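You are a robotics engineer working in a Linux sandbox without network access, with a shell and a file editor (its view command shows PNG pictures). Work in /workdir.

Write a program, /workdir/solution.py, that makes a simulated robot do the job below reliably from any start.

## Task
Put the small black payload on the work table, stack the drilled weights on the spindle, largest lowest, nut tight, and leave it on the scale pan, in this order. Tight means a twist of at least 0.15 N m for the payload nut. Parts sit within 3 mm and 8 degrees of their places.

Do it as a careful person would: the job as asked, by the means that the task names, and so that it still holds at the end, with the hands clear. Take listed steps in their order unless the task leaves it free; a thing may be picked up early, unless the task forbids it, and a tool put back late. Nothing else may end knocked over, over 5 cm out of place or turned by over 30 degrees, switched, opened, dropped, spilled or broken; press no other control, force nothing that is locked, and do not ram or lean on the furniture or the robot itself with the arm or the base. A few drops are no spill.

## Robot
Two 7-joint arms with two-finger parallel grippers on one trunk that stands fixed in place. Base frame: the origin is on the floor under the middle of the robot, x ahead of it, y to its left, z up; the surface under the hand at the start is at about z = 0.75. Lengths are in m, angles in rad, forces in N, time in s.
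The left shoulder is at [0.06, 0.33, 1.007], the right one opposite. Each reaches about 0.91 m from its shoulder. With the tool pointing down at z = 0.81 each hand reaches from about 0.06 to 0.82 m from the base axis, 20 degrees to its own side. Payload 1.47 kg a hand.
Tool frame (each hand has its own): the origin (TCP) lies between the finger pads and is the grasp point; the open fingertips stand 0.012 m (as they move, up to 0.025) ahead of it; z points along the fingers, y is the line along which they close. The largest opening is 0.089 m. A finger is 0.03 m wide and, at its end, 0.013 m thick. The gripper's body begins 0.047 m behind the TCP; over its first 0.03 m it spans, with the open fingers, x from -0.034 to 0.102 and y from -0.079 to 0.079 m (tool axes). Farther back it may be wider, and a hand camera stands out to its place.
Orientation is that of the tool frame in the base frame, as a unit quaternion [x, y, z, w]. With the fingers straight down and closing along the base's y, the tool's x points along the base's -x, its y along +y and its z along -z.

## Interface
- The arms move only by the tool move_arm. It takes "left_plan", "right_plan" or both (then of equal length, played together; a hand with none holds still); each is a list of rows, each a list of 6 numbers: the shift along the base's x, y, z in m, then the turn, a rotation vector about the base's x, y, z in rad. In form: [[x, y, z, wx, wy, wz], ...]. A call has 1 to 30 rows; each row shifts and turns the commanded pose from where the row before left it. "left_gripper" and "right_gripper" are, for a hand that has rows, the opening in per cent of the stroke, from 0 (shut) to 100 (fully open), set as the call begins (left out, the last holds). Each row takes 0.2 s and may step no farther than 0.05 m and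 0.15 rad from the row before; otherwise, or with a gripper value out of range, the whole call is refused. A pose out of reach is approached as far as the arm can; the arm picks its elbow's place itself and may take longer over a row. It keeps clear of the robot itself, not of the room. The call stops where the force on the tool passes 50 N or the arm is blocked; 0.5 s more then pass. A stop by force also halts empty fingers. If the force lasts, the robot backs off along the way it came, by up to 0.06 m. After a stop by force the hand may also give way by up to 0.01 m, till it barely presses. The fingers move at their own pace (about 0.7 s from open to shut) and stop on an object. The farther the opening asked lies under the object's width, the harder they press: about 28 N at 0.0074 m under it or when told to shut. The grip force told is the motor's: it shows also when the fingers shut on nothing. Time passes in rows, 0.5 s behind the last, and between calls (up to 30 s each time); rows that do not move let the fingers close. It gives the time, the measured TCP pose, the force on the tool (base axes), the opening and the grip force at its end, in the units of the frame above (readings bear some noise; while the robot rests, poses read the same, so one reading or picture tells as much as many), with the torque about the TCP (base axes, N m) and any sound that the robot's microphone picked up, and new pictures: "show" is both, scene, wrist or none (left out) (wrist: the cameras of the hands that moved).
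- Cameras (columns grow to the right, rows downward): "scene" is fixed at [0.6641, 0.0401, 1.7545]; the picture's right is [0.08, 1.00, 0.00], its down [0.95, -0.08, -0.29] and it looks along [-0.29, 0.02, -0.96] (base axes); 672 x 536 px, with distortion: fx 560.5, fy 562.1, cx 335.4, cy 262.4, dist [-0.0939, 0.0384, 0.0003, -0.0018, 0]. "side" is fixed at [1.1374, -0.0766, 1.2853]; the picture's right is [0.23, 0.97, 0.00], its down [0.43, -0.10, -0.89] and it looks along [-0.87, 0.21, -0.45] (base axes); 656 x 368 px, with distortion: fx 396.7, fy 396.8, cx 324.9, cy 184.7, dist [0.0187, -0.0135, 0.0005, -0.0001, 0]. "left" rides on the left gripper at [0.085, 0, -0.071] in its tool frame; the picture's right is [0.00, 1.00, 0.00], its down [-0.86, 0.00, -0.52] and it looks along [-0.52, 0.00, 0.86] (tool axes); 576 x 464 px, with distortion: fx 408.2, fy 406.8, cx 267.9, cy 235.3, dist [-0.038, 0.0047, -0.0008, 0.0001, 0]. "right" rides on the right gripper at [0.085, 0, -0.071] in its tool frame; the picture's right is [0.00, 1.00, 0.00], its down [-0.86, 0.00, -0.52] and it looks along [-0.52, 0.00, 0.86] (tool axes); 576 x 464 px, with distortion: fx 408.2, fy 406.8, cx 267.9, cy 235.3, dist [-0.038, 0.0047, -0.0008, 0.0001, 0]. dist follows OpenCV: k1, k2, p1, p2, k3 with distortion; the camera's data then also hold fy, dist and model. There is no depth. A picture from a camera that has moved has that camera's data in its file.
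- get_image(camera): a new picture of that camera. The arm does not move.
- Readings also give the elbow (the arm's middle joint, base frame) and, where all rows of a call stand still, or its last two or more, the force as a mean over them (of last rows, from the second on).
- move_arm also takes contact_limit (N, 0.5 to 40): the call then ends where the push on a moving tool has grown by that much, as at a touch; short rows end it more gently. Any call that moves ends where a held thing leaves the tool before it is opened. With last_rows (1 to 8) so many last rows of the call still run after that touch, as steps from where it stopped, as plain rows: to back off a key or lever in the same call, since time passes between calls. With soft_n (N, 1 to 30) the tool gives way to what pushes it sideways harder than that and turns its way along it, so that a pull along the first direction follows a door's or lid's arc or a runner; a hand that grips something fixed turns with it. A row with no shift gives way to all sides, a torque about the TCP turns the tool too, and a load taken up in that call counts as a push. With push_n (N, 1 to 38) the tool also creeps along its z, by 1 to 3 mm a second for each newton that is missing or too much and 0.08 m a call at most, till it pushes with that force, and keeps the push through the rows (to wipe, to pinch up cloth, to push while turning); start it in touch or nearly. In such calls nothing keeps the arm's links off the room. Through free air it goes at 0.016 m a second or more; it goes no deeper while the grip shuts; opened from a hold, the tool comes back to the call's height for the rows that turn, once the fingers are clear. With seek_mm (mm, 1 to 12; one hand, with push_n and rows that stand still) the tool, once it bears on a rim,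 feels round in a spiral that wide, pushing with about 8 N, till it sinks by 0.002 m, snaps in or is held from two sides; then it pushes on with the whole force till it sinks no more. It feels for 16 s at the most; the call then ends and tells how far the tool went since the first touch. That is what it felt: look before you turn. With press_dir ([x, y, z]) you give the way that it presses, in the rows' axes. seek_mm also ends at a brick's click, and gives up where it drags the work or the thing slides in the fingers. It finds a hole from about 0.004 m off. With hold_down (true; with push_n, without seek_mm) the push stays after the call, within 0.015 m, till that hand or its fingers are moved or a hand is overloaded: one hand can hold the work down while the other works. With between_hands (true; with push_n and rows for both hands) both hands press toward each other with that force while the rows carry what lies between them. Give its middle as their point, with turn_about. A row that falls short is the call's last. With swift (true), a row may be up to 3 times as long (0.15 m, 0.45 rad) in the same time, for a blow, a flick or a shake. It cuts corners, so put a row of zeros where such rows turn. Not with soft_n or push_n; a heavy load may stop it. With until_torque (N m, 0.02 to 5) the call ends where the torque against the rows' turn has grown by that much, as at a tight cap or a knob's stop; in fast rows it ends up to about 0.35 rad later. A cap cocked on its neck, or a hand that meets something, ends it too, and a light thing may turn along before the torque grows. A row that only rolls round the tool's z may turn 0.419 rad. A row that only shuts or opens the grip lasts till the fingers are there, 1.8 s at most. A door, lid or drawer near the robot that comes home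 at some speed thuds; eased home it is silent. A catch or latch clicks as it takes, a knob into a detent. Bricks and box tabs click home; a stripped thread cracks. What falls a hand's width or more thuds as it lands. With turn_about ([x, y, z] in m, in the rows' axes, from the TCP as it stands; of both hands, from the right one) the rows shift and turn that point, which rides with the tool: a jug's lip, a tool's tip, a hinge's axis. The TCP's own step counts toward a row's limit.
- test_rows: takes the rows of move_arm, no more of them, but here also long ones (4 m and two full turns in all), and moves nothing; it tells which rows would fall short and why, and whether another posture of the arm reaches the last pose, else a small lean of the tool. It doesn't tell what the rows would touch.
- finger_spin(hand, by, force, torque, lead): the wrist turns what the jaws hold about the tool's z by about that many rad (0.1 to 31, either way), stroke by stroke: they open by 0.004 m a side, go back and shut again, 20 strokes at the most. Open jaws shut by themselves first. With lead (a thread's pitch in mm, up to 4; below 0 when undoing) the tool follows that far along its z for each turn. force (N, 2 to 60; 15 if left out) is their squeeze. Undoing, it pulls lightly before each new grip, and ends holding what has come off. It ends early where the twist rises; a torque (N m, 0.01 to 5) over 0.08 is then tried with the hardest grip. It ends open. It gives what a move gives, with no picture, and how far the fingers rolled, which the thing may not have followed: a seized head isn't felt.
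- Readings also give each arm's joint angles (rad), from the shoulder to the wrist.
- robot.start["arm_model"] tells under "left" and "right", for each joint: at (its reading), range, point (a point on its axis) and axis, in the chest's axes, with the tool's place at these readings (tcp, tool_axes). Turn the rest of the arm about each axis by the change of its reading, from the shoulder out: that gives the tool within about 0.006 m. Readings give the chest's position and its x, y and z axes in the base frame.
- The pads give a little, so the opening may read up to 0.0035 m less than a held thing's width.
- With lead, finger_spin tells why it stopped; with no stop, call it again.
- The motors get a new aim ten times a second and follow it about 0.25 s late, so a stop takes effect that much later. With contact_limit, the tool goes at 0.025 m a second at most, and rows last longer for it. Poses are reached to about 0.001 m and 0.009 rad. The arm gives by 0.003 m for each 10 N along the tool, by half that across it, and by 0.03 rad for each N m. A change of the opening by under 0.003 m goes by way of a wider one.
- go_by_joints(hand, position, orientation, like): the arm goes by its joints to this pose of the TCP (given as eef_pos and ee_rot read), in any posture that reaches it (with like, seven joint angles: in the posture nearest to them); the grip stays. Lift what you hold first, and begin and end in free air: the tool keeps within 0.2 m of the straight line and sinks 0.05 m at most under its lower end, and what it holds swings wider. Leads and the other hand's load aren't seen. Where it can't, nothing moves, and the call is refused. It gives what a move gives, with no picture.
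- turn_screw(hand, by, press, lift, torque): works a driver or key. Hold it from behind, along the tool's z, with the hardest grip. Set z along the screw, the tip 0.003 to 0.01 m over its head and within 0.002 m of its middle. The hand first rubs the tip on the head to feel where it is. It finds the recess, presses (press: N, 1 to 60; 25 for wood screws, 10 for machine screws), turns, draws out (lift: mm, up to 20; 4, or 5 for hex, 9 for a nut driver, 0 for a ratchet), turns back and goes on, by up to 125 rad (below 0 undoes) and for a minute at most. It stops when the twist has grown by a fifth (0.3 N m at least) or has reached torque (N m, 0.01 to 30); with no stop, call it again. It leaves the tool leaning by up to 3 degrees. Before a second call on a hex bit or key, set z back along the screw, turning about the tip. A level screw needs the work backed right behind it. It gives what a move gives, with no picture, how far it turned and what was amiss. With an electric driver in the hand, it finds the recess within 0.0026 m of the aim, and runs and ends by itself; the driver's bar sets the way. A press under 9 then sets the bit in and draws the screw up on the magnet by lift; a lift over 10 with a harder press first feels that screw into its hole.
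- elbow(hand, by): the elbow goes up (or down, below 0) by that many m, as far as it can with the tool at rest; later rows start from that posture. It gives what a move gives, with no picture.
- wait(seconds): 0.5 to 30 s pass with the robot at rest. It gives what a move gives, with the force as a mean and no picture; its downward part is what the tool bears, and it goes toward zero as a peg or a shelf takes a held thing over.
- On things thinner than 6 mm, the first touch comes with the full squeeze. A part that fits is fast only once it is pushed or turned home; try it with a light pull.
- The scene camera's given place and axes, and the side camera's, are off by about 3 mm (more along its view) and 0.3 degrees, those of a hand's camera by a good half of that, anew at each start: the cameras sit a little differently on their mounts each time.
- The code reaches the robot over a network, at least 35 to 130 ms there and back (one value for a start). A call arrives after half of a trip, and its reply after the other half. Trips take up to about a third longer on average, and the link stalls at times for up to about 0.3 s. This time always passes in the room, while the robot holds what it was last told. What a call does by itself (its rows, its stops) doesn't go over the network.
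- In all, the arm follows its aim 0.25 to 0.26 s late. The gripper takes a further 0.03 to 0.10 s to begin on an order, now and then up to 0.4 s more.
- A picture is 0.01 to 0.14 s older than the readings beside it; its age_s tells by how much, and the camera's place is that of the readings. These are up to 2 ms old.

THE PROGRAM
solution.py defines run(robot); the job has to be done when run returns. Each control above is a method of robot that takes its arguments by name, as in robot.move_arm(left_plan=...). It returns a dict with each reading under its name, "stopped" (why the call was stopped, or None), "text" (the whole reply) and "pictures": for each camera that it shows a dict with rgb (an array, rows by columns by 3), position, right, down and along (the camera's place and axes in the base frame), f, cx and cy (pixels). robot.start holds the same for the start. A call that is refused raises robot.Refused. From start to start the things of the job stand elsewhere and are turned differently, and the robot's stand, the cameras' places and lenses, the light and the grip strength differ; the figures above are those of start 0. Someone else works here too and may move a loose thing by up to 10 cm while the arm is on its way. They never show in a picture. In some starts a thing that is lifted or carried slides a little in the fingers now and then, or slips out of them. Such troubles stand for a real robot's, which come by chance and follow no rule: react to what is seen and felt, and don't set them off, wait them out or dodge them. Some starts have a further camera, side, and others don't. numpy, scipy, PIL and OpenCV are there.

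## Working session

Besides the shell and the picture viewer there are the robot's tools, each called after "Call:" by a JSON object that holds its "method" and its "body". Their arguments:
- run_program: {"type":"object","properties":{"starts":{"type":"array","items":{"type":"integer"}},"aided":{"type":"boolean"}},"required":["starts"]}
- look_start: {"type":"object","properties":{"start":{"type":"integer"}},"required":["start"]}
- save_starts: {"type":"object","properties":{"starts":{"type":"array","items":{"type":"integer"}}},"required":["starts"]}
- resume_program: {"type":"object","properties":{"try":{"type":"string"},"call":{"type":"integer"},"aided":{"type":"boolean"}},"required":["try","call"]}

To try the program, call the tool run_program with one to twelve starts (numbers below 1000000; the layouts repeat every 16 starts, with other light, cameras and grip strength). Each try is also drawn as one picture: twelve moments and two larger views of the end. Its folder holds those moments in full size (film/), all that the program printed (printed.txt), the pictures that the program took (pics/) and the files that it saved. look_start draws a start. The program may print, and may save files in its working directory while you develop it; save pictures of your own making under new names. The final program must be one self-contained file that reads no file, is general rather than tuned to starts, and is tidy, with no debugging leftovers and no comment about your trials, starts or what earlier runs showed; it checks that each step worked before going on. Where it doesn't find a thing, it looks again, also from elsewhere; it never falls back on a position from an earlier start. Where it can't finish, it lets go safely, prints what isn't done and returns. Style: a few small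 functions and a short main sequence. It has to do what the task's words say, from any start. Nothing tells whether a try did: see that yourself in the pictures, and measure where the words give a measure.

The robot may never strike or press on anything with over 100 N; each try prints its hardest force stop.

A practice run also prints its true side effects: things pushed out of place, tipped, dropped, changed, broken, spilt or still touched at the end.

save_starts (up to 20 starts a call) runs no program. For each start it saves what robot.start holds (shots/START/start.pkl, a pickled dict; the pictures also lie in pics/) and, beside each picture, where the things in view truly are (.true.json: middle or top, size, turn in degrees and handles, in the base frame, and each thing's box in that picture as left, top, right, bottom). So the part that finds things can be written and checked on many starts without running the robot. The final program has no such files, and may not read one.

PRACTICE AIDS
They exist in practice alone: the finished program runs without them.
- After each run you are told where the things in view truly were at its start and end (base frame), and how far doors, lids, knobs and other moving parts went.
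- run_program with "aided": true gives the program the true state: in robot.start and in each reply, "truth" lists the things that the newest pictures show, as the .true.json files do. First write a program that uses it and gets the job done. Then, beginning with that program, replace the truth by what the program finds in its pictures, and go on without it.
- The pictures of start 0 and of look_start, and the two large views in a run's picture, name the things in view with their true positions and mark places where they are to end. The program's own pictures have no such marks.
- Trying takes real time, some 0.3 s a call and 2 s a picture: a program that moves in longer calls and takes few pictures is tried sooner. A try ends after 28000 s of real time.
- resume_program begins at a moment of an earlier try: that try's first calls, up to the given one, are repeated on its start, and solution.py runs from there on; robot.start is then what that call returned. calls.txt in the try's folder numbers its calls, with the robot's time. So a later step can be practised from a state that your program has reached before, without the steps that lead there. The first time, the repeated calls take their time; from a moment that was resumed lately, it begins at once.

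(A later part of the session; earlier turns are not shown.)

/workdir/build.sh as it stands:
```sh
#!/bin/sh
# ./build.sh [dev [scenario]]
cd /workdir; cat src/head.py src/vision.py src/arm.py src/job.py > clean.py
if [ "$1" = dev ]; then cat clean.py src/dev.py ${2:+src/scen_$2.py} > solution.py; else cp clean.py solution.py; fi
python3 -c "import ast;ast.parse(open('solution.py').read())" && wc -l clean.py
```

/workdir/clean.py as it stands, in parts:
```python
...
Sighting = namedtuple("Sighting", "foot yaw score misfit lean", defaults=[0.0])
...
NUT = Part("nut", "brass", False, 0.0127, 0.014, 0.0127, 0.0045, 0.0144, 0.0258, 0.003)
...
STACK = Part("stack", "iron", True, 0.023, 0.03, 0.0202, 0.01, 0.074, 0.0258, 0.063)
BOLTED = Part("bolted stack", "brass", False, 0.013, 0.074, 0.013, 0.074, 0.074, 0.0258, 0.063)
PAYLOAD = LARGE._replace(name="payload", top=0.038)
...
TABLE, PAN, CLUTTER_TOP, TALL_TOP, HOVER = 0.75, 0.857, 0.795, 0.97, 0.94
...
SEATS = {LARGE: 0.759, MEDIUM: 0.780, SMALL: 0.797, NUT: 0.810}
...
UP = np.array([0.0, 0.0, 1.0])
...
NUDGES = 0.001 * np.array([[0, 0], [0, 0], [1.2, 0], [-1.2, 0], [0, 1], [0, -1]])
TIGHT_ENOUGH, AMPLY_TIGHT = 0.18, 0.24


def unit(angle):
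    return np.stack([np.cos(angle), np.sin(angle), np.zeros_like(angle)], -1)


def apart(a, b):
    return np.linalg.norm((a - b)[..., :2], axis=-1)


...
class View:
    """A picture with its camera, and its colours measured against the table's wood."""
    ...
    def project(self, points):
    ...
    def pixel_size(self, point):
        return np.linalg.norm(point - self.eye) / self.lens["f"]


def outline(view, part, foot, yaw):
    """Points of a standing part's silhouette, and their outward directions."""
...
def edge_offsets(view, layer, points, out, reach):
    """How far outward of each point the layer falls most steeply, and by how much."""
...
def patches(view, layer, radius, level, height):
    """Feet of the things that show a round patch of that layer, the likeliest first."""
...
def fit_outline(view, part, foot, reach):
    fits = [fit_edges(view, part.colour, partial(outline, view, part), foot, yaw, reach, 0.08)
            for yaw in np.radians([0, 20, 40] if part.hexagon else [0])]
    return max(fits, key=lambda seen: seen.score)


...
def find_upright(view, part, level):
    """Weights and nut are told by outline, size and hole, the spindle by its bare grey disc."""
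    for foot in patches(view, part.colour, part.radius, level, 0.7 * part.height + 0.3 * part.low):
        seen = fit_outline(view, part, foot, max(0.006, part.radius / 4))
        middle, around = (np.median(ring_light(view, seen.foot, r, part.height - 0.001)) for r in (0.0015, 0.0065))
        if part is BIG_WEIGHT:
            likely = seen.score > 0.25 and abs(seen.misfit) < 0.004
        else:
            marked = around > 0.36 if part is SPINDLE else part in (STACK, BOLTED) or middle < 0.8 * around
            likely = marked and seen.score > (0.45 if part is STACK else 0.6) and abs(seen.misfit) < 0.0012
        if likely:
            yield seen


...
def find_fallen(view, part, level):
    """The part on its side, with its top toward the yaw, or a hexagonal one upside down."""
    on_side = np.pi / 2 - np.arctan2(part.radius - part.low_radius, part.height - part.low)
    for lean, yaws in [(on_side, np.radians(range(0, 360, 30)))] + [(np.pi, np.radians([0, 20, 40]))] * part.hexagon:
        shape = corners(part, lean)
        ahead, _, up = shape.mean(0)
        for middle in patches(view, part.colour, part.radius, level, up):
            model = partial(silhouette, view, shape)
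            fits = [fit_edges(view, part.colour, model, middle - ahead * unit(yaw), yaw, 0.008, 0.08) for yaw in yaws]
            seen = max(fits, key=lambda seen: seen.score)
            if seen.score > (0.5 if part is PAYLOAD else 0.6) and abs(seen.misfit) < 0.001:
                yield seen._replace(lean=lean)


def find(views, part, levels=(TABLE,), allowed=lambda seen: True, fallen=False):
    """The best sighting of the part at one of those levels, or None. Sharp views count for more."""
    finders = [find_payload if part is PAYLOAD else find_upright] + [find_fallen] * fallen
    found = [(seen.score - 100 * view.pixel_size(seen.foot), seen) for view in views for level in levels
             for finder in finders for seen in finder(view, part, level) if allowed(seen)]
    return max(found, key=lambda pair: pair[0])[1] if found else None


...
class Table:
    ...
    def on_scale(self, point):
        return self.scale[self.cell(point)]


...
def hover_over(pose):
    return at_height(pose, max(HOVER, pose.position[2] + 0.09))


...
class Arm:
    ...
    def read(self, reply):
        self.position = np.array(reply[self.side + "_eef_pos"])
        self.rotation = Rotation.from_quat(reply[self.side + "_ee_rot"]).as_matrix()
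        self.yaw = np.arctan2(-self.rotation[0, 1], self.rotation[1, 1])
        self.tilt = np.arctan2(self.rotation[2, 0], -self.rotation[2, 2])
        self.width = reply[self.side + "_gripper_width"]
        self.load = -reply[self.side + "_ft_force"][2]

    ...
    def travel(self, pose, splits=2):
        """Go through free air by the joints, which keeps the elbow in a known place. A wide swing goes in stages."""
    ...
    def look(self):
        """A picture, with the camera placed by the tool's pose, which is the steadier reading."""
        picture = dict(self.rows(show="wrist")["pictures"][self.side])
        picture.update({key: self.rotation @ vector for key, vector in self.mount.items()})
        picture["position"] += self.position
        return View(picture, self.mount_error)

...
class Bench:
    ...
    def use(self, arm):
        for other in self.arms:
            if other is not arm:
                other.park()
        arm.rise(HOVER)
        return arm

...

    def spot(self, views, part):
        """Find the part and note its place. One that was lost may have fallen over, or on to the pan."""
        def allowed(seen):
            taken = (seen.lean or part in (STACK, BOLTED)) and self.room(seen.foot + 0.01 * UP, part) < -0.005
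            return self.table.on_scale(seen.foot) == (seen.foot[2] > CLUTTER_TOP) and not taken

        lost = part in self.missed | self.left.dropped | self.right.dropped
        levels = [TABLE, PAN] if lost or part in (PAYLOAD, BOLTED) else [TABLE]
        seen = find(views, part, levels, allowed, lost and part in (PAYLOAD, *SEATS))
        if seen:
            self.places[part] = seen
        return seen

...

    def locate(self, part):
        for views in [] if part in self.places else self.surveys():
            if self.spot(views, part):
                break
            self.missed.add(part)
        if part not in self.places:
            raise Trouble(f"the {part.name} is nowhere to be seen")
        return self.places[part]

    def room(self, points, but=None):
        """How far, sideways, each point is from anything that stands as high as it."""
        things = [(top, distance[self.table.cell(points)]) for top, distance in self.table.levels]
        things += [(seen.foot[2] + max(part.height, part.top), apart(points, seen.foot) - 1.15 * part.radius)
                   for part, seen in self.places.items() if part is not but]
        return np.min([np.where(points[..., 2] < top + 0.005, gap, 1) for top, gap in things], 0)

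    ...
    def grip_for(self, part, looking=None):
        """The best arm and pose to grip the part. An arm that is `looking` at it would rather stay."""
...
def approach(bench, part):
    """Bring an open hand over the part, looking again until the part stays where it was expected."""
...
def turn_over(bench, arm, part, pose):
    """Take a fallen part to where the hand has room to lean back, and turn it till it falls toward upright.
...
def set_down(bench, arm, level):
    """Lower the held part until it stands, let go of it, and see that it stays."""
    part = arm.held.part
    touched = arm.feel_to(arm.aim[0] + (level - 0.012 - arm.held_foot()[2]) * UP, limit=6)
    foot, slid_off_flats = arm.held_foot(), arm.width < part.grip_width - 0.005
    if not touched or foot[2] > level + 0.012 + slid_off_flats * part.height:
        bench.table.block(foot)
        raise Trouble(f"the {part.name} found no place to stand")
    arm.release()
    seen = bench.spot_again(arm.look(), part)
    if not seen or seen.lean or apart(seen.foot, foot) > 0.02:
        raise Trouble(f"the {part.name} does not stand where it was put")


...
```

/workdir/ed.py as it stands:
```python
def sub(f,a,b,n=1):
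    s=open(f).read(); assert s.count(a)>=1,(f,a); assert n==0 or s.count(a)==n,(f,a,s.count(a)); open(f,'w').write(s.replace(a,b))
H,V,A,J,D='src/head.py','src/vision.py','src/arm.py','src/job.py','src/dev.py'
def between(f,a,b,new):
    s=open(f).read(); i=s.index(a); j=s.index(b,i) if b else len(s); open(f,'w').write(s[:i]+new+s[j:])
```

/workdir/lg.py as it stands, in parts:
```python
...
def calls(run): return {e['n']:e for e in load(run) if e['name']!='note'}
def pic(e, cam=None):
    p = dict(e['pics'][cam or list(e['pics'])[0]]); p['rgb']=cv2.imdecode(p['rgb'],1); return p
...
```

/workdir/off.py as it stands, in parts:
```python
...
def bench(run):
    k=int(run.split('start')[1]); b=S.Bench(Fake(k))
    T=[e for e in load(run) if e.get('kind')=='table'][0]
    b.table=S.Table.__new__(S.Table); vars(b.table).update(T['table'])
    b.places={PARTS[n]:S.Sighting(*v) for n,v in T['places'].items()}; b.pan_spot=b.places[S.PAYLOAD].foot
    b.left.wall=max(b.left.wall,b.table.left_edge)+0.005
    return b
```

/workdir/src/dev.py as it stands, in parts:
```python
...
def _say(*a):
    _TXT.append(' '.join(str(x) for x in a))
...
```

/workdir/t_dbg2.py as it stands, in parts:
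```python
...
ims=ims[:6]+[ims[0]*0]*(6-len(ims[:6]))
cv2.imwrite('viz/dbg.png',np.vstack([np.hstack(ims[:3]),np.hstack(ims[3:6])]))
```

```bash
cd /workdir && cat > t_res.py <<'E'
from lg import *
import clean as S
ims=[]
for run,n,part in (('022_start14',56,S.LARGE),('027_start15',135,S.LARGE),('027_start12',164,S.MEDIUM),('022_start10',122,S.SMALL)):
    e=calls(run)[n]; p=pic(e); v=S.View(p); cam=list(e['pics'])[0]; c=np.r_[e['r'][cam+'_eef_pos'][:2],0.75]
    s=max(S.fit_outline(v,part,f,0.006) if S.apart(f,c)<0.03 else S.Sighting(c*0,0,0,0) for f in S.patches(v,'iron',part.radius,0.75,0.7*part.height)[:0]) if 0 else max((S.fit_outline(v,part,f,0.006) for f in S.patches(v,'iron',part.radius,0.75,0.7*part.height) if S.apart(f,c)<0.03),key=lambda s:s.score)
    pts,out=S.outline(v,part,s.foot,s.yaw); off,st=S.edge_offsets(v,'iron',pts,out,0.002)
    u,w=v.project(s.foot+[0,0,.01]); u,w=int(u),int(w); K=3
    im=cv2.resize(np.ascontiguousarray(np.pad(p['rgb'],((60,60),(60,60),(0,0)))[w+6:w+114,u+6:u+114,::-1]),None,fx=K,fy=K,interpolation=cv2.INTER_CUBIC)
    for P,col in ((pts,(0,255,0)),(pts+off[:,None]*out,(0,0,255))):
        for a,b in zip(*v.project(P)): cv2.circle(im,(int((a-u+54.5)*K),int((b-w+54.5)*K)),1,col,-1)
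    ims.append(im); print(round(s.score,2),round(s.misfit*1e3,2),(off*1e3).reshape(6,12).mean(1).round(2),st.reshape(6,12).mean(1).round(2))
cv2.imwrite('viz/dbg.png',np.hstack(ims))
E
python3 t_res.py
```

```text
0.64 -0.14 [ 1.43  0.27 -0.13 -0.15 -0.13 -0.17] [0.16 0.07 0.25 0.45 0.5  0.23]
0.71 -0.08 [-0.18  0.9   1.5  -0.14 -0.08 -0.01] [0.33 0.1  0.1  0.42 0.32 0.25]
0.62 -0.06 [ 2.17  1.08  0.68 -0.04 -0.04 -0.12] [0.13 0.1  0.28 0.42 0.47 0.4 ]
0.67 -0.07 [ 2.    1.89 -0.13  0.02 -0.16 -0.04] [0.11 0.05 0.27 0.32 0.36 0.29]
```

View /workdir/viz/dbg.png

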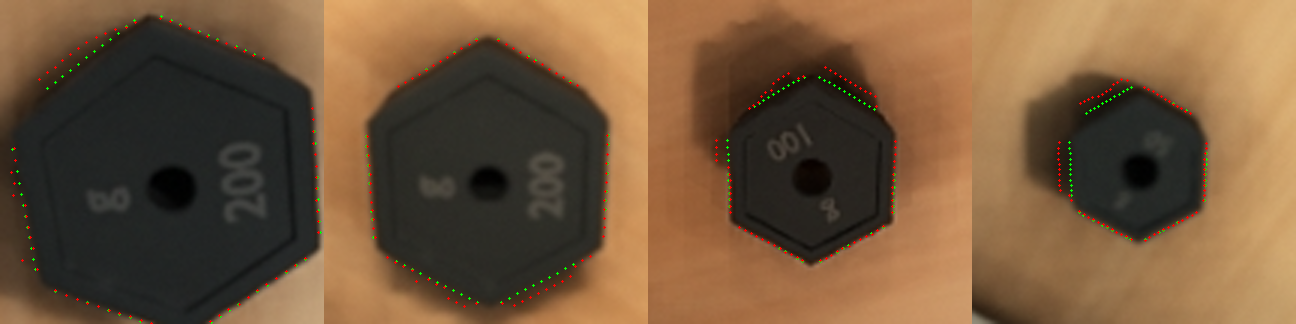

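```bash
cd /workdir && python3 - <<'E'
from ed import *
sub(V,'seen.score > (0.45 if part is STACK else 0.6) and','seen.score > 0.45 and')
sub(V,'def find(views, part, levels=(TABLE,), allowed=lambda seen: True, fallen=False):','def find(views, part, levels=(TABLE,), allowed=lambda seen: seen.score > SURE, fallen=False):')
sub(V,'(0.5 if part is PAYLOAD else 0.6)','(0.5 if part is PAYLOAD else SURE)')
sub(H,'TIGHT_ENOUGH, AMPLY_TIGHT = 0.18, 0.24','TIGHT_ENOUGH, AMPLY_TIGHT = 0.18, 0.24\nSURE = 0.6')
between(J,'''    def spot(self, views, part):''','''    def locate(''','''    def spot(self, views, part, expected=None):
        """Find the part and note its place. One that was lost may have fallen over, or on to the pan."""
        def allowed(seen):
            if seen.lean or part in (STACK, BOLTED):
                likely = self.room(seen.foot + 0.01 * UP, part) > -0.005
            else:
                likely = seen.score > SURE or expected is not None and apart(seen.foot, expected) < 0.015
            taken = any(apart(seen.foot, at.foot) < 0.02 for other, at in self.places.items() if other is not part)
            return likely and not taken and self.table.on_scale(seen.foot) == (seen.foot[2] > CLUTTER_TOP)

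        lost = part in self.missed | self.left.dropped | self.right.dropped
        levels = [TABLE, PAN] if lost or part in (PAYLOAD, BOLTED) else [TABLE]
        seen = find(views, part, levels, allowed, lost and part in (PAYLOAD, *SEATS))
        if seen:
            self.places[part] = seen
        return seen

    def spot_again(self, view, part, expected=None):
        former = self.places.pop(part, None)
        return self.spot([view], part, former.foot if former else expected)

''')
sub(J,'''    seen = bench.spot_again(arm.look(), part)
    if not seen or seen.lean''','''    seen = bench.spot_again(arm.look(), part, foot)
    if not seen or seen.lean''')
sub(J,'''        if seen:
            views.append(view)''','''        if seen and seen.score > SURE:
            views.append(view)''')
E
cat > src/scen_nut.py <<'E'


def _flip(bench, part):
    bench.missed.add(part)
    for k in range(4):
        approach(bench, part)
        seen = bench.places[part]
        if _TRUTH['payload nut']['tilt'] > 170: return
        bench.places[part] = seen._replace(lean=np.pi) if not seen.lean else seen._replace(foot=seen.foot + (part.height) * unit(seen.yaw), yaw=seen.yaw + np.pi)
        arm, pose = bench.grip_for(part)
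        bench.use(arm).travel(hover_over(pose))
        turn_over(bench, arm, part, pose)
_cp = clear_pan
def clear_pan(bench):
    _cp(bench); _flip(bench, NUT); _say(_TRUTH['payload nut'])
E
./build.sh dev nut
python3 - <<'E'
from lg import *
import clean as S
ims=[]
for run,ns in (('027_start15',(391,395)),('027_start12',(352,356)),('022_start9',(111,115))):
    C=calls(run)
    for n in ns:
        while not C[n]['pics']: n+=1
        e=C[n]; p=pic(e); v=S.View(p); c=np.array(e['truth']['payload nut']['centre']); u,w=map(int,v.project(c)); r=int(0.02/v.pixel_size(c))
        ims.append(cv2.resize(np.ascontiguousarray(p['rgb'][w-r:w+r,u-r:u+r,::-1]),(210,210),interpolation=2))
cv2.imwrite('viz/dbg.png',np.hstack(ims))
E
```

```text
1075 clean.py
```

View /workdir/viz/dbg.png

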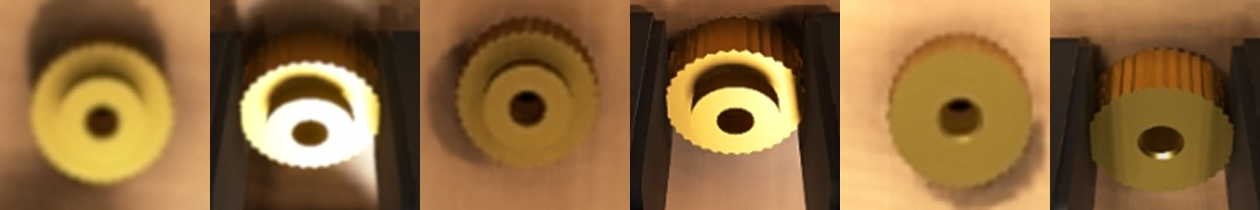

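Call:
{"method": "run_program", "body": {"starts": [12], "aided": true}}

```text
start 12: the program ran to its end; ended at 931 s after 467 calls; force stops 0; side effects: none; picture: runs/028_start12/film.png
truly, at the start (base frame, m): small black payload middle [0.508, 0.263, 0.875], turned 7.0 degrees; work table top [0.657, -0.15, 0.75], turned 0.0 degrees; scale pan top [0.511, 0.267, 0.857], turned -1.0 degrees; payload spindle middle [0.27, 0.14, 0.785], turned -157.0 degrees; large drilled weight middle [0.463, 0.019, 0.76], turned 59.0 degrees; medium drilled weight middle [0.681, 0.003, 0.758], turned -166.0 degrees; small drilled weight middle [0.281, -0.03, 0.756], turned -173.0 degrees; payload nut middle [0.592, 0.011, 0.757], turned 19.0 degrees; two kilo iron weight middle [0.396, 0.263, 0.879], turned 35.0 degrees; steel scale pan middle [0.455, 0.268, 0.851], turned -1.0 degrees; scale power switch middle [0.337, 0.234, 0.805], turned to 12.0 degrees (shut -12.0, open 12.0); zero key middle [0.497, 0.136, 0.821], slid to -0.0 (shut 0.0, open 0.001); bench scale middle [0.455, 0.242, 0.802], turned -1.0 degrees; tare key middle [0.515, 0.136, 0.821], slid to -0.0 (shut 0.0, open 0.001); pieces key middle [0.491, 0.122, 0.809], slid to -0.0 (shut 0.0, open 0.001); unit key middle [0.533, 0.136, 0.821], slid to -0.0 (shut 0.0, open 0.001)
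truly, at the end (base frame, m): small black payload middle [0.654, 0.26, 0.768], turned 7.0 degrees; scale pan top [0.511, 0.267, 0.857], turned -1.0 degrees; payload spindle middle [0.337, 0.037, 0.785], turned -162.0 degrees; large drilled weight middle [0.337, 0.037, 0.77], turned -8.0 degrees; medium drilled weight middle [0.337, 0.037, 0.789], turned 142.0 degrees; small drilled weight middle [0.337, 0.036, 0.804], turned 17.0 degrees; payload nut middle [0.424, 0.044, 0.757], turned -117.0 degrees; lid middle [0.27, -0.485, 0.96], turned -55.0 degrees; water bottle middle [0.27, -0.485, 0.856], turned -55.0 degrees; ballast tub middle [0.378, -0.462, 0.793], turned 28.0 degrees; jar lid middle [0.585, -0.415, 0.834], turned -35.0 degrees; lab beaker middle [0.418, -0.312, 0.797], turned 65.0 degrees; unit key middle [0.533, 0.136, 0.821], slid to -0.0 (shut 0.0, open 0.001); tare key middle [0.515, 0.136, 0.821], slid to -0.0 (shut 0.0, open 0.001)
truly, parts that move: scale power switch turns from -12 (shut) to 12 (open) degrees: 12 at the start, 12 to 12 on the way, 12 at the end; zero key slides from 0 (shut) to 1 (open) mm: -0 at the start, -0 to -0 on the way, -0 at the end; tare key slides from 0 (shut) to 1 (open) mm: -0 at the start, -0 to -0 on the way, -0 at the end; pieces key slides from 0 (shut) to 1 (open) mm: -0 at the start, -0 to -0 on the way, -0 at the end; unit key slides from 0 (shut) to 1 (open) mm: -0 at the start, -0 to -0 on the way, -0 at the end; memory plus key slides from 0 (shut) to 1 (open) mm: -0 at the start, -0 to -0 on the way, -0 at the end; cal key slides from 0 (shut) to 1 (open) mm: -0 at the start, -0 to -0 on the way, -0 at the end; weight case lid turns from 0 (shut) to 105 (open) degrees: -0 at the start, -0 to -0 on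 the way, -0 at the end
Could not tighten the nut: the nut has not caught the thread.
Could not free the hands: the nut found no place to stand.
Could not tighten the nut: the spindle is not where it was seen.
Could not tighten the nut: the spindle is not where it was seen.
Could not tighten the nut: no way to reach the spindle.
Could not tighten the nut: no way to reach the spindle.
Could not tighten the nut: the spindle is not where it was seen.
Could not tighten the nut: the spindle is not where it was seen.
Not done: tighten the nut; leave the stack on the pan.
```

```bash
cd /workdir; ls; cat build.sh; wc -l src/*.py; cat src/head.py src/vision.py
```

```text
base.py
build.sh
cal.py
clean.py
cmd_.py
data.py
drops.py
ed.py
exp1.py
held.py
holes.py
kin.py
lg.py
mont.py
off.py
pics
runs
shots
solution.py
src
src_v1
src_v2
src_v3
start0
t1.py
t_arm.py
t_col.py
t_cov.py
t_dbg.py
t_dbg2.py
t_fall.py
t_find.py
t_fit.py
t_gl.py
t_inv.py
t_map.py
t_res.py
t_sv.py
t_taper.py
t_taper2.py
t_thr.py
t_turn.py
tr.sh
truth.py
viz
#!/bin/sh
# ./build.sh [dev [scenario]]
cd /workdir; cat src/head.py src/vision.py src/arm.py src/job.py > clean.py
if [ "$1" = dev ]; then cat clean.py src/dev.py ${2:+src/scen_$2.py} > solution.py; else cp clean.py solution.py; fi
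python3 -c "import ast;ast.parse(open('solution.py').read())" && wc -l clean.py
  214 src/arm.py
   81 src/dev.py
   54 src/head.py
  521 src/job.py
   25 src/scen_lay.py
   15 src/scen_nut.py
   26 src/scen_tip.py
  286 src/vision.py
 1222 total
"""Takes the payload off the scale, stacks the drilled weights on the spindle, tightens the nut
and leaves the stack on the scale pan."""
from collections import namedtuple
from functools import partial
from itertools import product, starmap, takewhile

import cv2
import numpy as np
from scipy import ndimage
from scipy.optimize import least_squares
from scipy.spatial import ConvexHull
from scipy.spatial.transform import Rotation

Pose = namedtuple("Pose", "position yaw tilt")
Sighting = namedtuple("Sighting", "foot yaw score misfit lean", defaults=[0.0])
Hold = namedtuple("Hold", "part offset tilt")
# A part's outline has `radius` (half the width across flats) at `height`, and `low_radius` at `low`.
# `top` is the height of its middle: the hole's mouth, the rod's tip or the screw's head.
# The fingertips grip it `grip_height` over its foot.
Part = namedtuple("Part", "name colour hexagon radius height low_radius low top grip_width grip_height")

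LARGE = Part("large weight", "iron", True, 0.023, 0.021, 0.0202, 0.001, 0.0198, 0.046, 0.003)
MEDIUM = Part("medium weight", "iron", True, 0.017, 0.017, 0.015, 0.001, 0.016, 0.034, 0.003)
SMALL = Part("small weight", "iron", True, 0.0136, 0.013, 0.012, 0.001, 0.0123, 0.0272, 0.003)
NUT = Part("nut", "brass", False, 0.0127, 0.014, 0.0127, 0.0045, 0.0144, 0.0258, 0.003)
SPINDLE = Part("spindle", "steel", False, 0.022, 0.009, 0.022, 0.009, 0.07, 0.006, 0.045)
STACK = Part("stack", "iron", True, 0.023, 0.03, 0.0202, 0.01, 0.074, 0.0258, 0.063)
BOLTED = Part("bolted stack", "brass", False, 0.013, 0.074, 0.013, 0.074, 0.074, 0.0258, 0.063)
PAYLOAD = LARGE._replace(name="payload", top=0.038)
BIG_WEIGHT = LARGE._replace(name="weight on the pan", radius=0.056, height=0.044, low_radius=0.05)
THIRD_RINGS = {PAYLOAD: [(0.017, 0.036)], NUT: [(0.007, 0.0)]}

TABLE, PAN, CLUTTER_TOP, TALL_TOP, HOVER = 0.75, 0.857, 0.795, 0.97, 0.94
ROD_TIP, ROD_RADIUS, HOLE_RADIUS, SCREW_RADIUS = 0.82, 0.003, 0.0037, 0.005
SEATS = {LARGE: 0.759, MEDIUM: 0.780, SMALL: 0.797, NUT: 0.810}
SCALE_SIZE = np.array([0.233, 0.289])
AREA = (0.16, 0.92), (-0.3, 0.62)
FULL_OPENING, ELBOW_BULGE, WORK_MARGIN = 0.0889, 0.11, 0.12
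UP = np.array([0.0, 0.0, 1.0])

PARKS = {"left": Pose(np.array([0.64, 0.12, 1.25]), 2.8, 0.8),
         "right": Pose(np.array([0.35, -0.45, 1.2]), 2.75, 0.3)}
LOOKOUTS = {"right": [Pose(np.array([0.30, 0.02, 1.04]), -np.pi / 2, 0.7),
                      Pose(np.array([0.50, -0.06, 1.04]), np.pi, 0.54)],
            "left": [Pose(np.array([0.68, 0.05, 1.04]), np.pi, 0.54),
                     Pose(np.array([0.60, 0.20, 1.08]), np.pi, 0.25)]}
CALIBRATION_VIEWS = [(-1, -0.03, 0.95), (-1, -0.04, 0.88), (-1, 0.06, 0.88), (1, 0.06, 0.88), (1, -0.04, 0.88),
                     (0, -0.03, 0.88), (0, 0.05, 0.88)]
MEETING = np.array([0.45, 0.0, 0.95])
TILTS, LOW_TILTS = np.radians([0, 8, 16, 24, 32, -8, -16]), np.radians([-16, -22])
WOUND, STROKE, STROKES = np.radians(335), np.radians(310), 8
NUDGES = 0.001 * np.array([[0, 0], [0, 0], [1.2, 0], [-1.2, 0], [0, 1], [0, -1]])
TIGHT_ENOUGH, AMPLY_TIGHT = 0.18, 0.24
SURE = 0.6


def unit(angle):
    return np.stack([np.cos(angle), np.sin(angle), np.zeros_like(angle)], -1)


def apart(a, b):
    return np.linalg.norm((a - b)[..., :2], axis=-1)


def plane(xs, ys, z):
    return np.stack(np.broadcast_arrays(xs[:, None], ys[None, :], z), -1)


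class View:
    """A picture with its camera, and its colours measured against the table's wood."""

    def __init__(self, picture, mount_error=np.zeros(6)):
        self.lens = picture
        self.correct(mount_error)
        rgb = cv2.GaussianBlur(picture["rgb"].astype(np.float32), (0, 0), 0.7) + 6
        light = rgb.mean(2)
        red, yellow = np.log(rgb[..., 0] / rgb[..., 1]), np.log(rgb[..., 1] / rgb[..., 2])
        woody = (red > 0.12) & (red < 0.55) & (yellow > 0.2) & (yellow < 0.75) & (light > 70)
        red0, yellow0, light0 = [np.median(c[woody]) if woody.any() else usual
                                 for c, usual in ((red, 0.3), (yellow, 0.4), (light, 150))]
        shade = light / np.float32(light0)
        red, yellow = red - np.float32(red0), yellow - np.float32(yellow0)
        brass = np.clip((yellow - red) / 0.6, 0, 1)
        steel = np.clip(-(red + yellow) / np.float32(red0 + yellow0), 0, 1) * np.minimum(shade / 0.4, 1)
        glare = ndimage.binary_dilation((steel > 0.8) & (shade > 1.1))
        bore = ndimage.binary_dilation(ndimage.binary_fill_holes(glare) & ~glare & (brass > 0.5), iterations=4)
        brass[glare & ndimage.binary_propagation(bore, mask=glare)] = 1
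        self.layers = {
            "light": shade,
            "bright": np.log(shade),
            "dark": -np.log(shade),
            "iron": 1 - np.minimum(shade / 0.8, 1),
            "brass": ndimage.grey_closing(brass, 5),
            "steel": steel,
            "wood": np.float32((abs(red) < 0.18) & (abs(yellow) < 0.16) & (shade > 0.68)),
        }

    def correct(self, mount_error):
        axes = np.array([self.lens[k] for k in ("right", "down", "along")]).T
        self.eye = self.lens["position"] + axes @ mount_error[:3]
        self.axes = axes @ Rotation.from_rotvec(mount_error[3:]).as_matrix()
        return self

    def project(self, points):
        local = (points - self.eye) @ self.axes
        depth = np.maximum(local[..., 2], 1e-6)
        x, y = np.clip(local[..., 0] / depth, -1.2, 1.2), np.clip(local[..., 1] / depth, -1.2, 1.2)
        k1, k2, p1, p2, k3 = self.lens["dist"]
        r2 = x * x + y * y
        gain = 1 + r2 * (k1 + r2 * (k2 + r2 * k3))
        u = x * gain + 2 * p1 * x * y + p2 * (r2 + 2 * x * x)
        v = y * gain + 2 * p2 * x * y + p1 * (r2 + 2 * y * y)
        return self.lens["f"] * u + self.lens["cx"], self.lens["fy"] * v + self.lens["cy"]

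    def sample(self, layer, points):
        u, v = self.project(points)
        return ndimage.map_coordinates(self.layers[layer], [v, u], order=1)

    def pixel_size(self, point):
        return np.linalg.norm(point - self.eye) / self.lens["f"]


def outline(view, part, foot, yaw):
    """Points of a standing part's silhouette, and their outward directions."""
    if part.hexagon:
        out = unit(np.repeat(yaw + np.radians(np.arange(30, 390, 60)), 12))
        shape = out + np.tile(np.linspace(-0.45, 0.45, 12), 6)[:, None] * np.cross(UP, out)
    else:
        shape = out = unit(np.radians(np.arange(0, 360, 5.0)))
    top = foot + part.radius * shape + part.height * UP
    low = foot + part.low_radius * shape + part.low * UP
    side_shows = (np.cross(np.cross(UP, out), top - low) * (view.eye - top)).sum(1) > 0
    return np.where(side_shows[:, None], low, top), out


def edge_offsets(view, layer, points, out, reach):
    """How far outward of each point the layer falls most steeply, and by how much."""
    step = view.pixel_size(points[0]) / 2
    offsets = np.arange(-int(reach / step) - 3, int(reach / step) + 4) * step
    profile = view.sample(layer, points[:, None] + offsets[:, None] * out[:, None])
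    fall = profile[:, :-4] - profile[:, 4:]
    best, rows = fall[:, 1:-1].argmax(1) + 1, np.arange(len(fall))
    before, peak, after = (fall[rows, best + k] for k in (-1, 0, 1))
    vertex = np.clip((before - after) / np.minimum(before - 2 * peak + after, -1e-9) / 2, -1, 1)
    return offsets[best + 2] + vertex * step, peak


def fit_edges(view, layer, model, foot, yaw, reach, faint):
    """Move a model onto the picture's edges. Gives the pose, the share that fits, and the misfit in size."""
    foot, size = np.array(foot, float), max(view.pixel_size(foot), 0.0004)
    for span in (reach, reach / 2, reach / 4, 0):
        points, out = model(foot, yaw)
        found, strength = edge_offsets(view, layer, points, out, max(span, 2.5 * size))
        design = np.c_[out[:, :2], np.cross(points - foot, out)[:, 2], np.ones(len(out))]
        trust = weight = np.clip(strength / faint - 1, 0, 1)
        for slack in np.geomspace(max(span, 2 * size), size, 5):
            normal = design.T @ (design * weight[:, None]) + np.diag([0.1, 0.1, 1e-5, 3])
            change = np.linalg.solve(normal, design.T @ (found * weight))
            weight = trust * np.exp(-((found - design @ change) / slack) ** 2)
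        foot[:2] += change[:2]
        yaw += change[2]
    return Sighting(foot, yaw, weight.mean(), change[3])


def ring(radius, height, foot, yaw):
    out = unit(np.radians(np.arange(0, 360, 10.0)))
    return foot + radius * out + height * UP, out


def ring_light(view, foot, radius, height):
    return view.sample("light", ring(radius, height, foot, 0)[0])


def patches(view, layer, radius, level, height):
    """Feet of the things that show a round patch of that layer, the likeliest first."""
    points = plane(np.arange(*AREA[0], 0.002), np.arange(*AREA[1], 0.002), level + height)
    cells = np.arange(-int(900 * radius), int(900 * radius) + 1) * 0.002 / radius
    r = np.hypot(cells[:, None], cells[None, :])
    inner, outer = r < 0.9, (r > 1.3) & (r < 1.8)
    response = cv2.filter2D(view.sample(layer, points), -1, inner / inner.sum() - outer / outer.sum())
    steep = apart(points, view.eye) < view.eye[2] - level
    peaks = (response > 0.15) & (response == ndimage.maximum_filter(response, 11)) & steep
    return points[peaks][np.argsort(-response[peaks])][:12] - height * UP


def fit_outline(view, part, foot, reach):
    fits = [fit_edges(view, part.colour, partial(outline, view, part), foot, yaw, reach, 0.08)
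            for yaw in np.radians([0, 20, 40] if part.hexagon else [0])]
    return max(fits, key=lambda seen: seen.score)


def find_payload(view, part, level):
    """The payload shows as a bright screw head in the middle of a black hexagon."""
    for foot in patches(view, "bright", SCREW_RADIUS, level, part.top):
        head = fit_edges(view, "bright", partial(ring, SCREW_RADIUS, part.top), foot, 0, 0.003, 0.1)
        inside, *around = (ring_light(view, head.foot, r, part.top) for r in (0.003, 0.009, 0.012, 0.015))
        if head.score > 0.6 and abs(head.misfit) < 0.001 and np.median(inside) > 1.5 * np.percentile(around, 95):
            body = fit_outline(view, part, head.foot, 0.003)
            if body.score > 0.2:
                yield head._replace(yaw=body.yaw, score=head.score + body.score / 2)


def find_upright(view, part, level):
    """Weights and nut are told by outline, size and hole, the spindle by its bare grey disc."""
    for foot in patches(view, part.colour, part.radius, level, 0.7 * part.height + 0.3 * part.low):
        seen = fit_outline(view, part, foot, max(0.006, part.radius / 4))
        middle, around = (np.median(ring_light(view, seen.foot, r, part.height - 0.001)) for r in (0.0015, 0.0065))
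        if part is BIG_WEIGHT:
            likely = seen.score > 0.25 and abs(seen.misfit) < 0.004
        else:
            marked = around > 0.36 if part is SPINDLE else part in (STACK, BOLTED) or middle < 0.8 * around
            likely = marked and seen.score > 0.45 and abs(seen.misfit) < 0.0012
        if likely:
            yield seen


def corners(part, lean):
    """The corners of a part that leans over toward +x by that angle, from the table under its base's middle."""
    count = 6 if part.hexagon else 24
    out = unit((2 * np.arange(count) + 1) * np.pi / count) / np.cos(np.pi / count)
    rings = [(part.low_radius, part.low), (part.radius, part.height)] + THIRD_RINGS.get(part, [])
    points = Rotation.from_euler("y", lean).apply(np.concatenate([r * out + h * UP for r, h in rings]))
    return points - points[:, 2].min() * UP


def silhouette(view, shape, foot, yaw):
    """Points round the silhouette of a convex shape, and their outward directions."""
    rays = foot + shape @ cv2.Rodrigues(yaw * UP)[0].T - view.eye
    flat = view.eye + rays * rays[:, 2].mean() / rays[:, 2:]
    rim = flat[ConvexHull(flat[:, :2]).vertices]
    sides = np.roll(rim, -1, 0) - rim
    lengths = np.linalg.norm(sides, axis=1)
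    along = (np.arange(72) + 0.5) / 72 * lengths.sum()
    side = np.searchsorted(lengths.cumsum(), along)
    ahead = sides[side] / lengths[side, None]
    return rim[side] + ahead * (along - (lengths.cumsum() - lengths)[side])[:, None], np.cross(ahead, UP)


def find_fallen(view, part, level):
    """The part on its side, with its top toward the yaw, or a hexagonal one upside down."""
    on_side = np.pi / 2 - np.arctan2(part.radius - part.low_radius, part.height - part.low)
    for lean, yaws in [(on_side, np.radians(range(0, 360, 30)))] + [(np.pi, np.radians([0, 20, 40]))] * part.hexagon:
        shape = corners(part, lean)
        ahead, _, up = shape.mean(0)
        for middle in patches(view, part.colour, part.radius, level, up):
            model = partial(silhouette, view, shape)
            fits = [fit_edges(view, part.colour, model, middle - ahead * unit(yaw), yaw, 0.008, 0.08) for yaw in yaws]
            seen = max(fits, key=lambda seen: seen.score)
            if seen.score > (0.5 if part is PAYLOAD else SURE) and abs(seen.misfit) < 0.001:
                yield seen._replace(lean=lean)


def find(views, part, levels=(TABLE,), allowed=lambda seen: seen.score > SURE, fallen=False):
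    """The best sighting of the part at one of those levels, or None. Sharp views count for more."""
    finders = [find_payload if part is PAYLOAD else find_upright] + [find_fallen] * fallen
    found = [(seen.score - 100 * view.pixel_size(seen.foot), seen) for view in views for level in levels
             for finder in finders for seen in finder(view, part, level) if allowed(seen)]
    return max(found, key=lambda pair: pair[0])[1] if found else None


def fit_hole(view, part, foot, reach):
    hole = partial(ring, HOLE_RADIUS, part.top)
    seen = fit_edges(view, "dark", hole, foot, 0, reach, 0.04)
    return seen.foot if seen.score > 0.4 and abs(seen.misfit) < 0.0007 else None


def rod_outline(view, lowest, foot, yaw):
    """The sides and the far end of the rod, where it stands out of the stack."""
    away = np.arctan2(*(foot - view.eye)[1::-1])
    out = unit(away + np.radians(np.r_[[-90.0] * 10, np.linspace(-60, 60, 12), [90] * 10]))
    sides = np.linspace(lowest + 0.005, ROD_TIP - 0.002, 10)
    heights = np.r_[sides, [ROD_TIP - 0.0017] * 12, sides] - foot[2]
    return foot + ROD_RADIUS * out + heights[:, None] * UP, out


def fit_rod(view, foot, seat):
    """The foot of the rod itself, where it can be made out over a stack as high as `seat`."""
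    seen = fit_edges(view, "light", partial(rod_outline, view, seat), foot, 0, 0.002, 0.05)
    return seen.foot if seen.score > 0.5 and abs(seen.misfit) < 0.0008 and apart(seen.foot, foot) < 0.002 else foot


def convex(mask):
    rim = cv2.convexHull(cv2.findNonZero(np.uint8(mask)))
    return cv2.fillConvexPoly(np.zeros(mask.shape, np.uint8), rim, 1) > 0


class Table:
    """The table from above: the work area round the job's things, and how high all else is taken to stand."""

    STEP = 0.004

    def __init__(self, views, payload, parts):
        self.points = plane(np.arange(*AREA[0], self.STEP), np.arange(*AREA[1], self.STEP), TABLE)
        wood = np.any([ndimage.binary_opening(view.sample("wood", self.points) > 0.9, np.ones((4, 4)))
                       for view in views], 0)
        top = convex(wood)
        self.left_edge = self.points[top][:, 1].max()
        self.scale = self.scale_outline(wood, payload)
        own = np.any([self.near(seen.foot, part.radius + 0.015) for part, seen in parts.items()], 0)
        clutter = ndimage.binary_opening(top & ~wood & ~own & (self.distance(self.scale) > 0.05), np.ones((4, 4)))
        self.inside = np.minimum(-self.distance(np.pad(top[1:-1, 1:-1], 1)),
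                                 WORK_MARGIN - self.distance(convex(own | self.scale)))
        big = find(views, BIG_WEIGHT, [PAN], lambda seen: self.on_scale(seen.foot))
        tall = clutter & (self.inside < -0.05) | (self.points[..., 1] > self.left_edge)
        self.levels = [(CLUTTER_TOP, self.distance(clutter)),
                       (TALL_TOP, self.distance(tall)),
                       (PAN, self.distance(self.scale)),
                       (PAN + BIG_WEIGHT.height, self.distance(self.near(big.foot, 0.065) if big else self.scale))]

    def scale_outline(self, wood, payload):
        """The rectangle of the scale's size, under the payload, that hides the table best."""
        def within(points, yaw, margin):
            sides = unit(yaw + np.array([0, np.pi / 2]))
            return (abs(points @ sides.T) < SCALE_SIZE / 2 + margin).all(-1)

        cells = np.arange(-55, 56) * self.STEP
        fits = []
        for yaw in np.radians(np.arange(-90, 90, 2.0)):
            inner, outer = (within(plane(cells, cells, 0), yaw, margin) for margin in (0, 0.015))
            match = cv2.filter2D(np.float32(wood), -1, np.float32(outer) - 3 * inner, borderType=0)
            match[~within(self.points - payload, yaw, -0.02)] = -np.inf
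            fits.append((match.max(), yaw, match.argmax()))
        _, yaw, middle = max(fits)
        return within(self.points - self.points.reshape(-1, 3)[middle], yaw, 0.002)

    def distance(self, mask):
        return (ndimage.distance_transform_edt(~mask) - ndimage.distance_transform_edt(mask)) * self.STEP

    def cell(self, points):
        index = np.round((points - self.points[0, 0])[..., :2] / self.STEP).astype(int)
        return tuple(np.clip(index[..., k], 0, self.points.shape[k] - 1) for k in (0, 1))

    def near(self, point, radius):
        return apart(self.points, point) < radius

    def block(self, point):
        self.levels.append((point[2] + 0.01, self.distance(self.near(point, 0.03))))

    def on_scale(self, point):
        return self.scale[self.cell(point)]
```

```bash
cd /workdir; cat src/arm.py
```

```text
class Trouble(Exception):
    """A step did not work."""


def orientation(pose):
    """Tool down, turned by yaw, and leaning by tilt about the line along which it closes."""
    return Rotation.from_euler("ZY", [pose.yaw, np.pi + pose.tilt]).as_matrix()


def at_height(pose, z):
    return pose._replace(position=np.r_[pose.position[:2], z])


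def shifted(pose, shift):
    return pose._replace(position=pose.position + shift)


def hover_over(pose):
    return at_height(pose, max(HOVER, pose.position[2] + 0.09))


def leaning_back(pose, turn):
    """The stages by which a hand, a little over this pose, leans back."""
    return [shifted(pose, 0.03 * UP)._replace(tilt=pose.tilt + part) for part in np.linspace(0, turn, 6)]


def fingertip(width):
    """How far ahead of the TCP the fingertips stand at this opening."""
    return np.sqrt(0.055 ** 2 - (width / 2 - 0.009) ** 2) - 0.03


def grip_pose(part, foot, yaw, tilt):
    tips = foot + (part.grip_height + 0.015 * abs(np.sin(tilt))) * UP
    return Pose(tips - orientation(Pose(tips, yaw, tilt))[:, 2] * fingertip(part.grip_width), yaw, tilt)


def hand_outline(width):
    """Points round the fingers, the body, the camera and the wrist, in the tool's axes."""
    fingers = [(x, width / 2 + thick, z) for x in (-0.015, 0, 0.015)
               for thick, z in ((0, fingertip(width)), (0.013, fingertip(width)), (0.02, 0), (0.03, -0.025))]
    rim = [(-0.034, 0), (-0.034, 0.055), (-0.02, 0.076), (0.02, 0.076), (0.102, 0.045), (0.102, 0)]
    body = [(x, y, z) for a, b in zip(rim, rim[1:]) for x, y in np.linspace(a, b, 5) for z in (-0.047, -0.09)]
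    wrist = [(x, y, z) for x, y in ((-0.06, 0), (-0.042, 0.042), (0, 0.06)) for z in -np.geomspace(0.12, 0.3, 5)]
    half = np.array(fingers + body + wrist)
    return np.r_[half, half * [1, -1, 1]]


class Arm:
    def __init__(self, robot, side):
        self.robot, self.side, self.sign = robot, side, 1 if side == "left" else -1
        self.model = {key: np.array(value) for key, value in robot.start["arm_model"][side].items()}
        self.chest = np.array(robot.start["chest position"])
        self.shoulder = self.chest + self.model["point"][0]
        self.wall = self.shoulder[1] + ELBOW_BULGE if side == "left" else np.inf
        self.mount_error, self.calibrated, self.parked, self.held = np.zeros(6), False, False, None
        self.dropped = set()
        self.read(robot.start)
        self.aim = self.position, self.rotation
        camera = robot.start["pictures"][side]
        self.mount = {key: self.rotation.T @ camera[key] for key in ("right", "down", "along")}
        self.mount["position"] = self.rotation.T @ (camera["position"] - self.position)

    def read(self, reply):
        self.position = np.array(reply[self.side + "_eef_pos"])
        self.rotation = Rotation.from_quat(reply[self.side + "_ee_rot"]).as_matrix()
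        self.yaw = np.arctan2(-self.rotation[0, 1], self.rotation[1, 1])
        self.tilt = np.arctan2(self.rotation[2, 0], -self.rotation[2, 2])
        self.width = reply[self.side + "_gripper_width"]
        self.load = -reply[self.side + "_ft_force"][2]

    def call(self, control, aim, **arguments):
        """Run a control that aims the tool at a position and rotation, and notice a lost part."""
        reply = getattr(self.robot, control)(**arguments)
        self.read(reply)
        arrived = not reply["stopped"] and np.linalg.norm(aim[0] - self.position) < 0.004
        self.aim = aim if arrived else (self.position, self.rotation)
        if self.held and (self.width < 0.7 * self.held.part.grip_width or "left the tool" in str(reply["stopped"])):
            part, self.held = self.held.part, None
            self.dropped.add(part)
            raise Trouble(f"the {part.name} slipped out of the fingers")
        return reply

    def held_foot(self):
        return self.position + self.rotation @ self.held.offset

    def holding_at(self, foot, yaw):
        """The pose that brings the held part's foot to that place."""
        pose = Pose(foot, yaw, self.held.tilt)
        return shifted(pose, -orientation(pose) @ self.held.offset)

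    def bearing(self, point):
        return np.arctan2(point[1] - self.shoulder[1], point[0] - self.shoulder[0])

    def chain(self, joints):
        """Where the joints' axes and the tool are at these angles."""
        turn, shift, points, axes = np.eye(3), self.chest, [], []
        for point, axis, angle in zip(self.model["point"], self.model["axis"], joints - self.model["at"]):
            points.append(turn @ point + shift)
            axes.append(turn @ axis)
            turn = turn @ cv2.Rodrigues(axis * angle)[0]
            shift = points[-1] - turn @ point
        return np.array(points), np.array(axes), turn @ self.model["tcp"] + shift, turn @ self.model["tool_axes"].T

    def posture(self, pose):
        """Joint angles for the pose, with the elbow up and clear of the wall, or None."""
        goal, bearing, free = orientation(pose), self.bearing(pose.position), [0, 1, 3, 4, 5, 6]
        roll = (pose.yaw - bearing) % (2 * np.pi) - np.pi
        joints = np.array([-self.sign * bearing, 0.2, 0, 1.6, 0, 1.35, self.sign * roll])
        for _ in range(20):
            points, axes, position, rotation = self.chain(joints)
            error = np.r_[pose.position - position, Rotation.from_matrix(goal @ rotation.T).as_rotvec()]
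            if np.linalg.norm(error) < 1e-4:
                low, high = self.model["range"].T
                easy = (joints > low + 0.1).all() and (joints < high - 0.1).all() and joints[3] > 0.62
                return joints if easy and points[3, 1] + ELBOW_BULGE * abs(axes[3, 1]) < self.wall else None
            jacobian = np.c_[np.cross(axes, position - points), axes][free].T
            change = np.linalg.solve(jacobian.T @ jacobian + 1e-4 * np.eye(6), jacobian.T @ error)
            joints[free] += change / max(1, abs(change).max() / 0.5)
        return None

    def reaches(self, *poses):
        return all(self.posture(pose) is not None for pose in poses)

    def follows(self, poses):
        """Whether the arm gets from each of these poses to the next without a flip of the wrist."""
        return self.reaches(*poses) and abs(np.diff([self.posture(pose) for pose in poses], axis=0)).max() < 0.6

    def is_over(self, pose):
        return apart(pose.position, self.position) < 0.012 and np.cos(pose.yaw - self.yaw) > 0.98

    def halfway_to(self, pose):
        middle = (self.position + pose.position) / 2
        rolls = np.array([self.yaw - self.bearing(self.position), pose.yaw - self.bearing(pose.position)])
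        return Pose(middle, self.bearing(middle) + np.mean(rolls % (2 * np.pi)), (self.tilt + pose.tilt) / 2)

    def travel(self, pose, splits=2):
        """Go through free air by the joints, which keeps the elbow in a known place. A wide swing goes in stages."""
        joints, rotation = self.posture(pose), orientation(pose)
        if joints is None:
            raise Trouble(f"a place is out of the {self.side} arm's reach")
        self.parked = False
        try:
            reply = self.call("go_by_joints", (pose.position, rotation), hand=self.side, like=joints.tolist(),
                              position=pose.position.tolist(),
                              orientation=Rotation.from_matrix(rotation).as_quat().tolist())
        except self.robot.Refused:
            if not splits:
                raise
            self.travel(self.halfway_to(pose), splits - 1)
            return self.travel(pose, splits - 1)
        if reply["stopped"] or np.linalg.norm(self.position - pose.position) > 0.01:
            raise Trouble(f"the {self.side} arm did not get there: {reply['stopped']}")

    def rows(self, shift=np.zeros(3), turn=np.zeros(3), count=1, **options):
        aim = self.aim[0] + shift, Rotation.from_rotvec(turn).as_matrix() @ self.aim[1]
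        options[self.side + "_plan"] = [(np.r_[shift, turn] / count).tolist()] * count
        return self.call("move_arm", aim, **options)

    def move(self, position, rotation=None, step=0.03, **options):
        """Go in a straight line. Tells whether something stopped the hand."""
        shift = position - self.aim[0]
        turn = np.zeros(3) if rotation is None else Rotation.from_matrix(rotation @ self.aim[1].T).as_rotvec()
        count = int(min(30, 1 + max(np.linalg.norm(shift) / step, np.linalg.norm(turn) / 0.14)))
        return bool(self.rows(shift, turn, count, **options)["stopped"])

    def feel_to(self, position, limit=5, step=0.005):
        """Go slowly, up to the first touch. Tells whether there was one."""
        return self.move(position, step=step, contact_limit=limit)

    def rise(self, z):
        if self.aim[0][2] < z - 0.002:
            self.move(np.r_[self.aim[0][:2], z])

    def spin(self, angle, **options):
        return self.rows(turn=angle * UP, count=int(np.ceil(abs(angle) / 0.4)), **options)

    def fingers(self, width):
        self.held = None
        self.rows(**{self.side + "_gripper": min(100.0, 100 * width / FULL_OPENING)})

    def grips(self, width, slack=0.0025):
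        """Shut the fingers. Tells whether they stopped on something of that width."""
        self.fingers(0)
        return abs(self.width - width) < slack

    def opening(self, part):
        return part.grip_width + (0.009 if self.calibrated and part in SEATS else 0.016)

    def open_up(self):
        self.fingers(max(self.opening(self.held.part), self.width + 0.008))

    def release(self):
        self.open_up()
        self.rise(max(HOVER, self.position[2] + 0.09))

    def let_go(self):
        """Lower what the hand holds till it meets something, and leave it there."""
        self.feel_to(np.r_[self.aim[0][:2], TABLE], limit=6)
        self.open_up()

    def look(self):
        """A picture, with the camera placed by the tool's pose, which is the steadier reading."""
        picture = dict(self.rows(show="wrist")["pictures"][self.side])
        picture.update({key: self.rotation @ vector for key, vector in self.mount.items()})
        picture["position"] += self.position
        return View(picture, self.mount_error)

    def park(self):
        if not self.parked:
            self.rise(HOVER)
            self.travel(PARKS[self.side])
            self.parked = True
```

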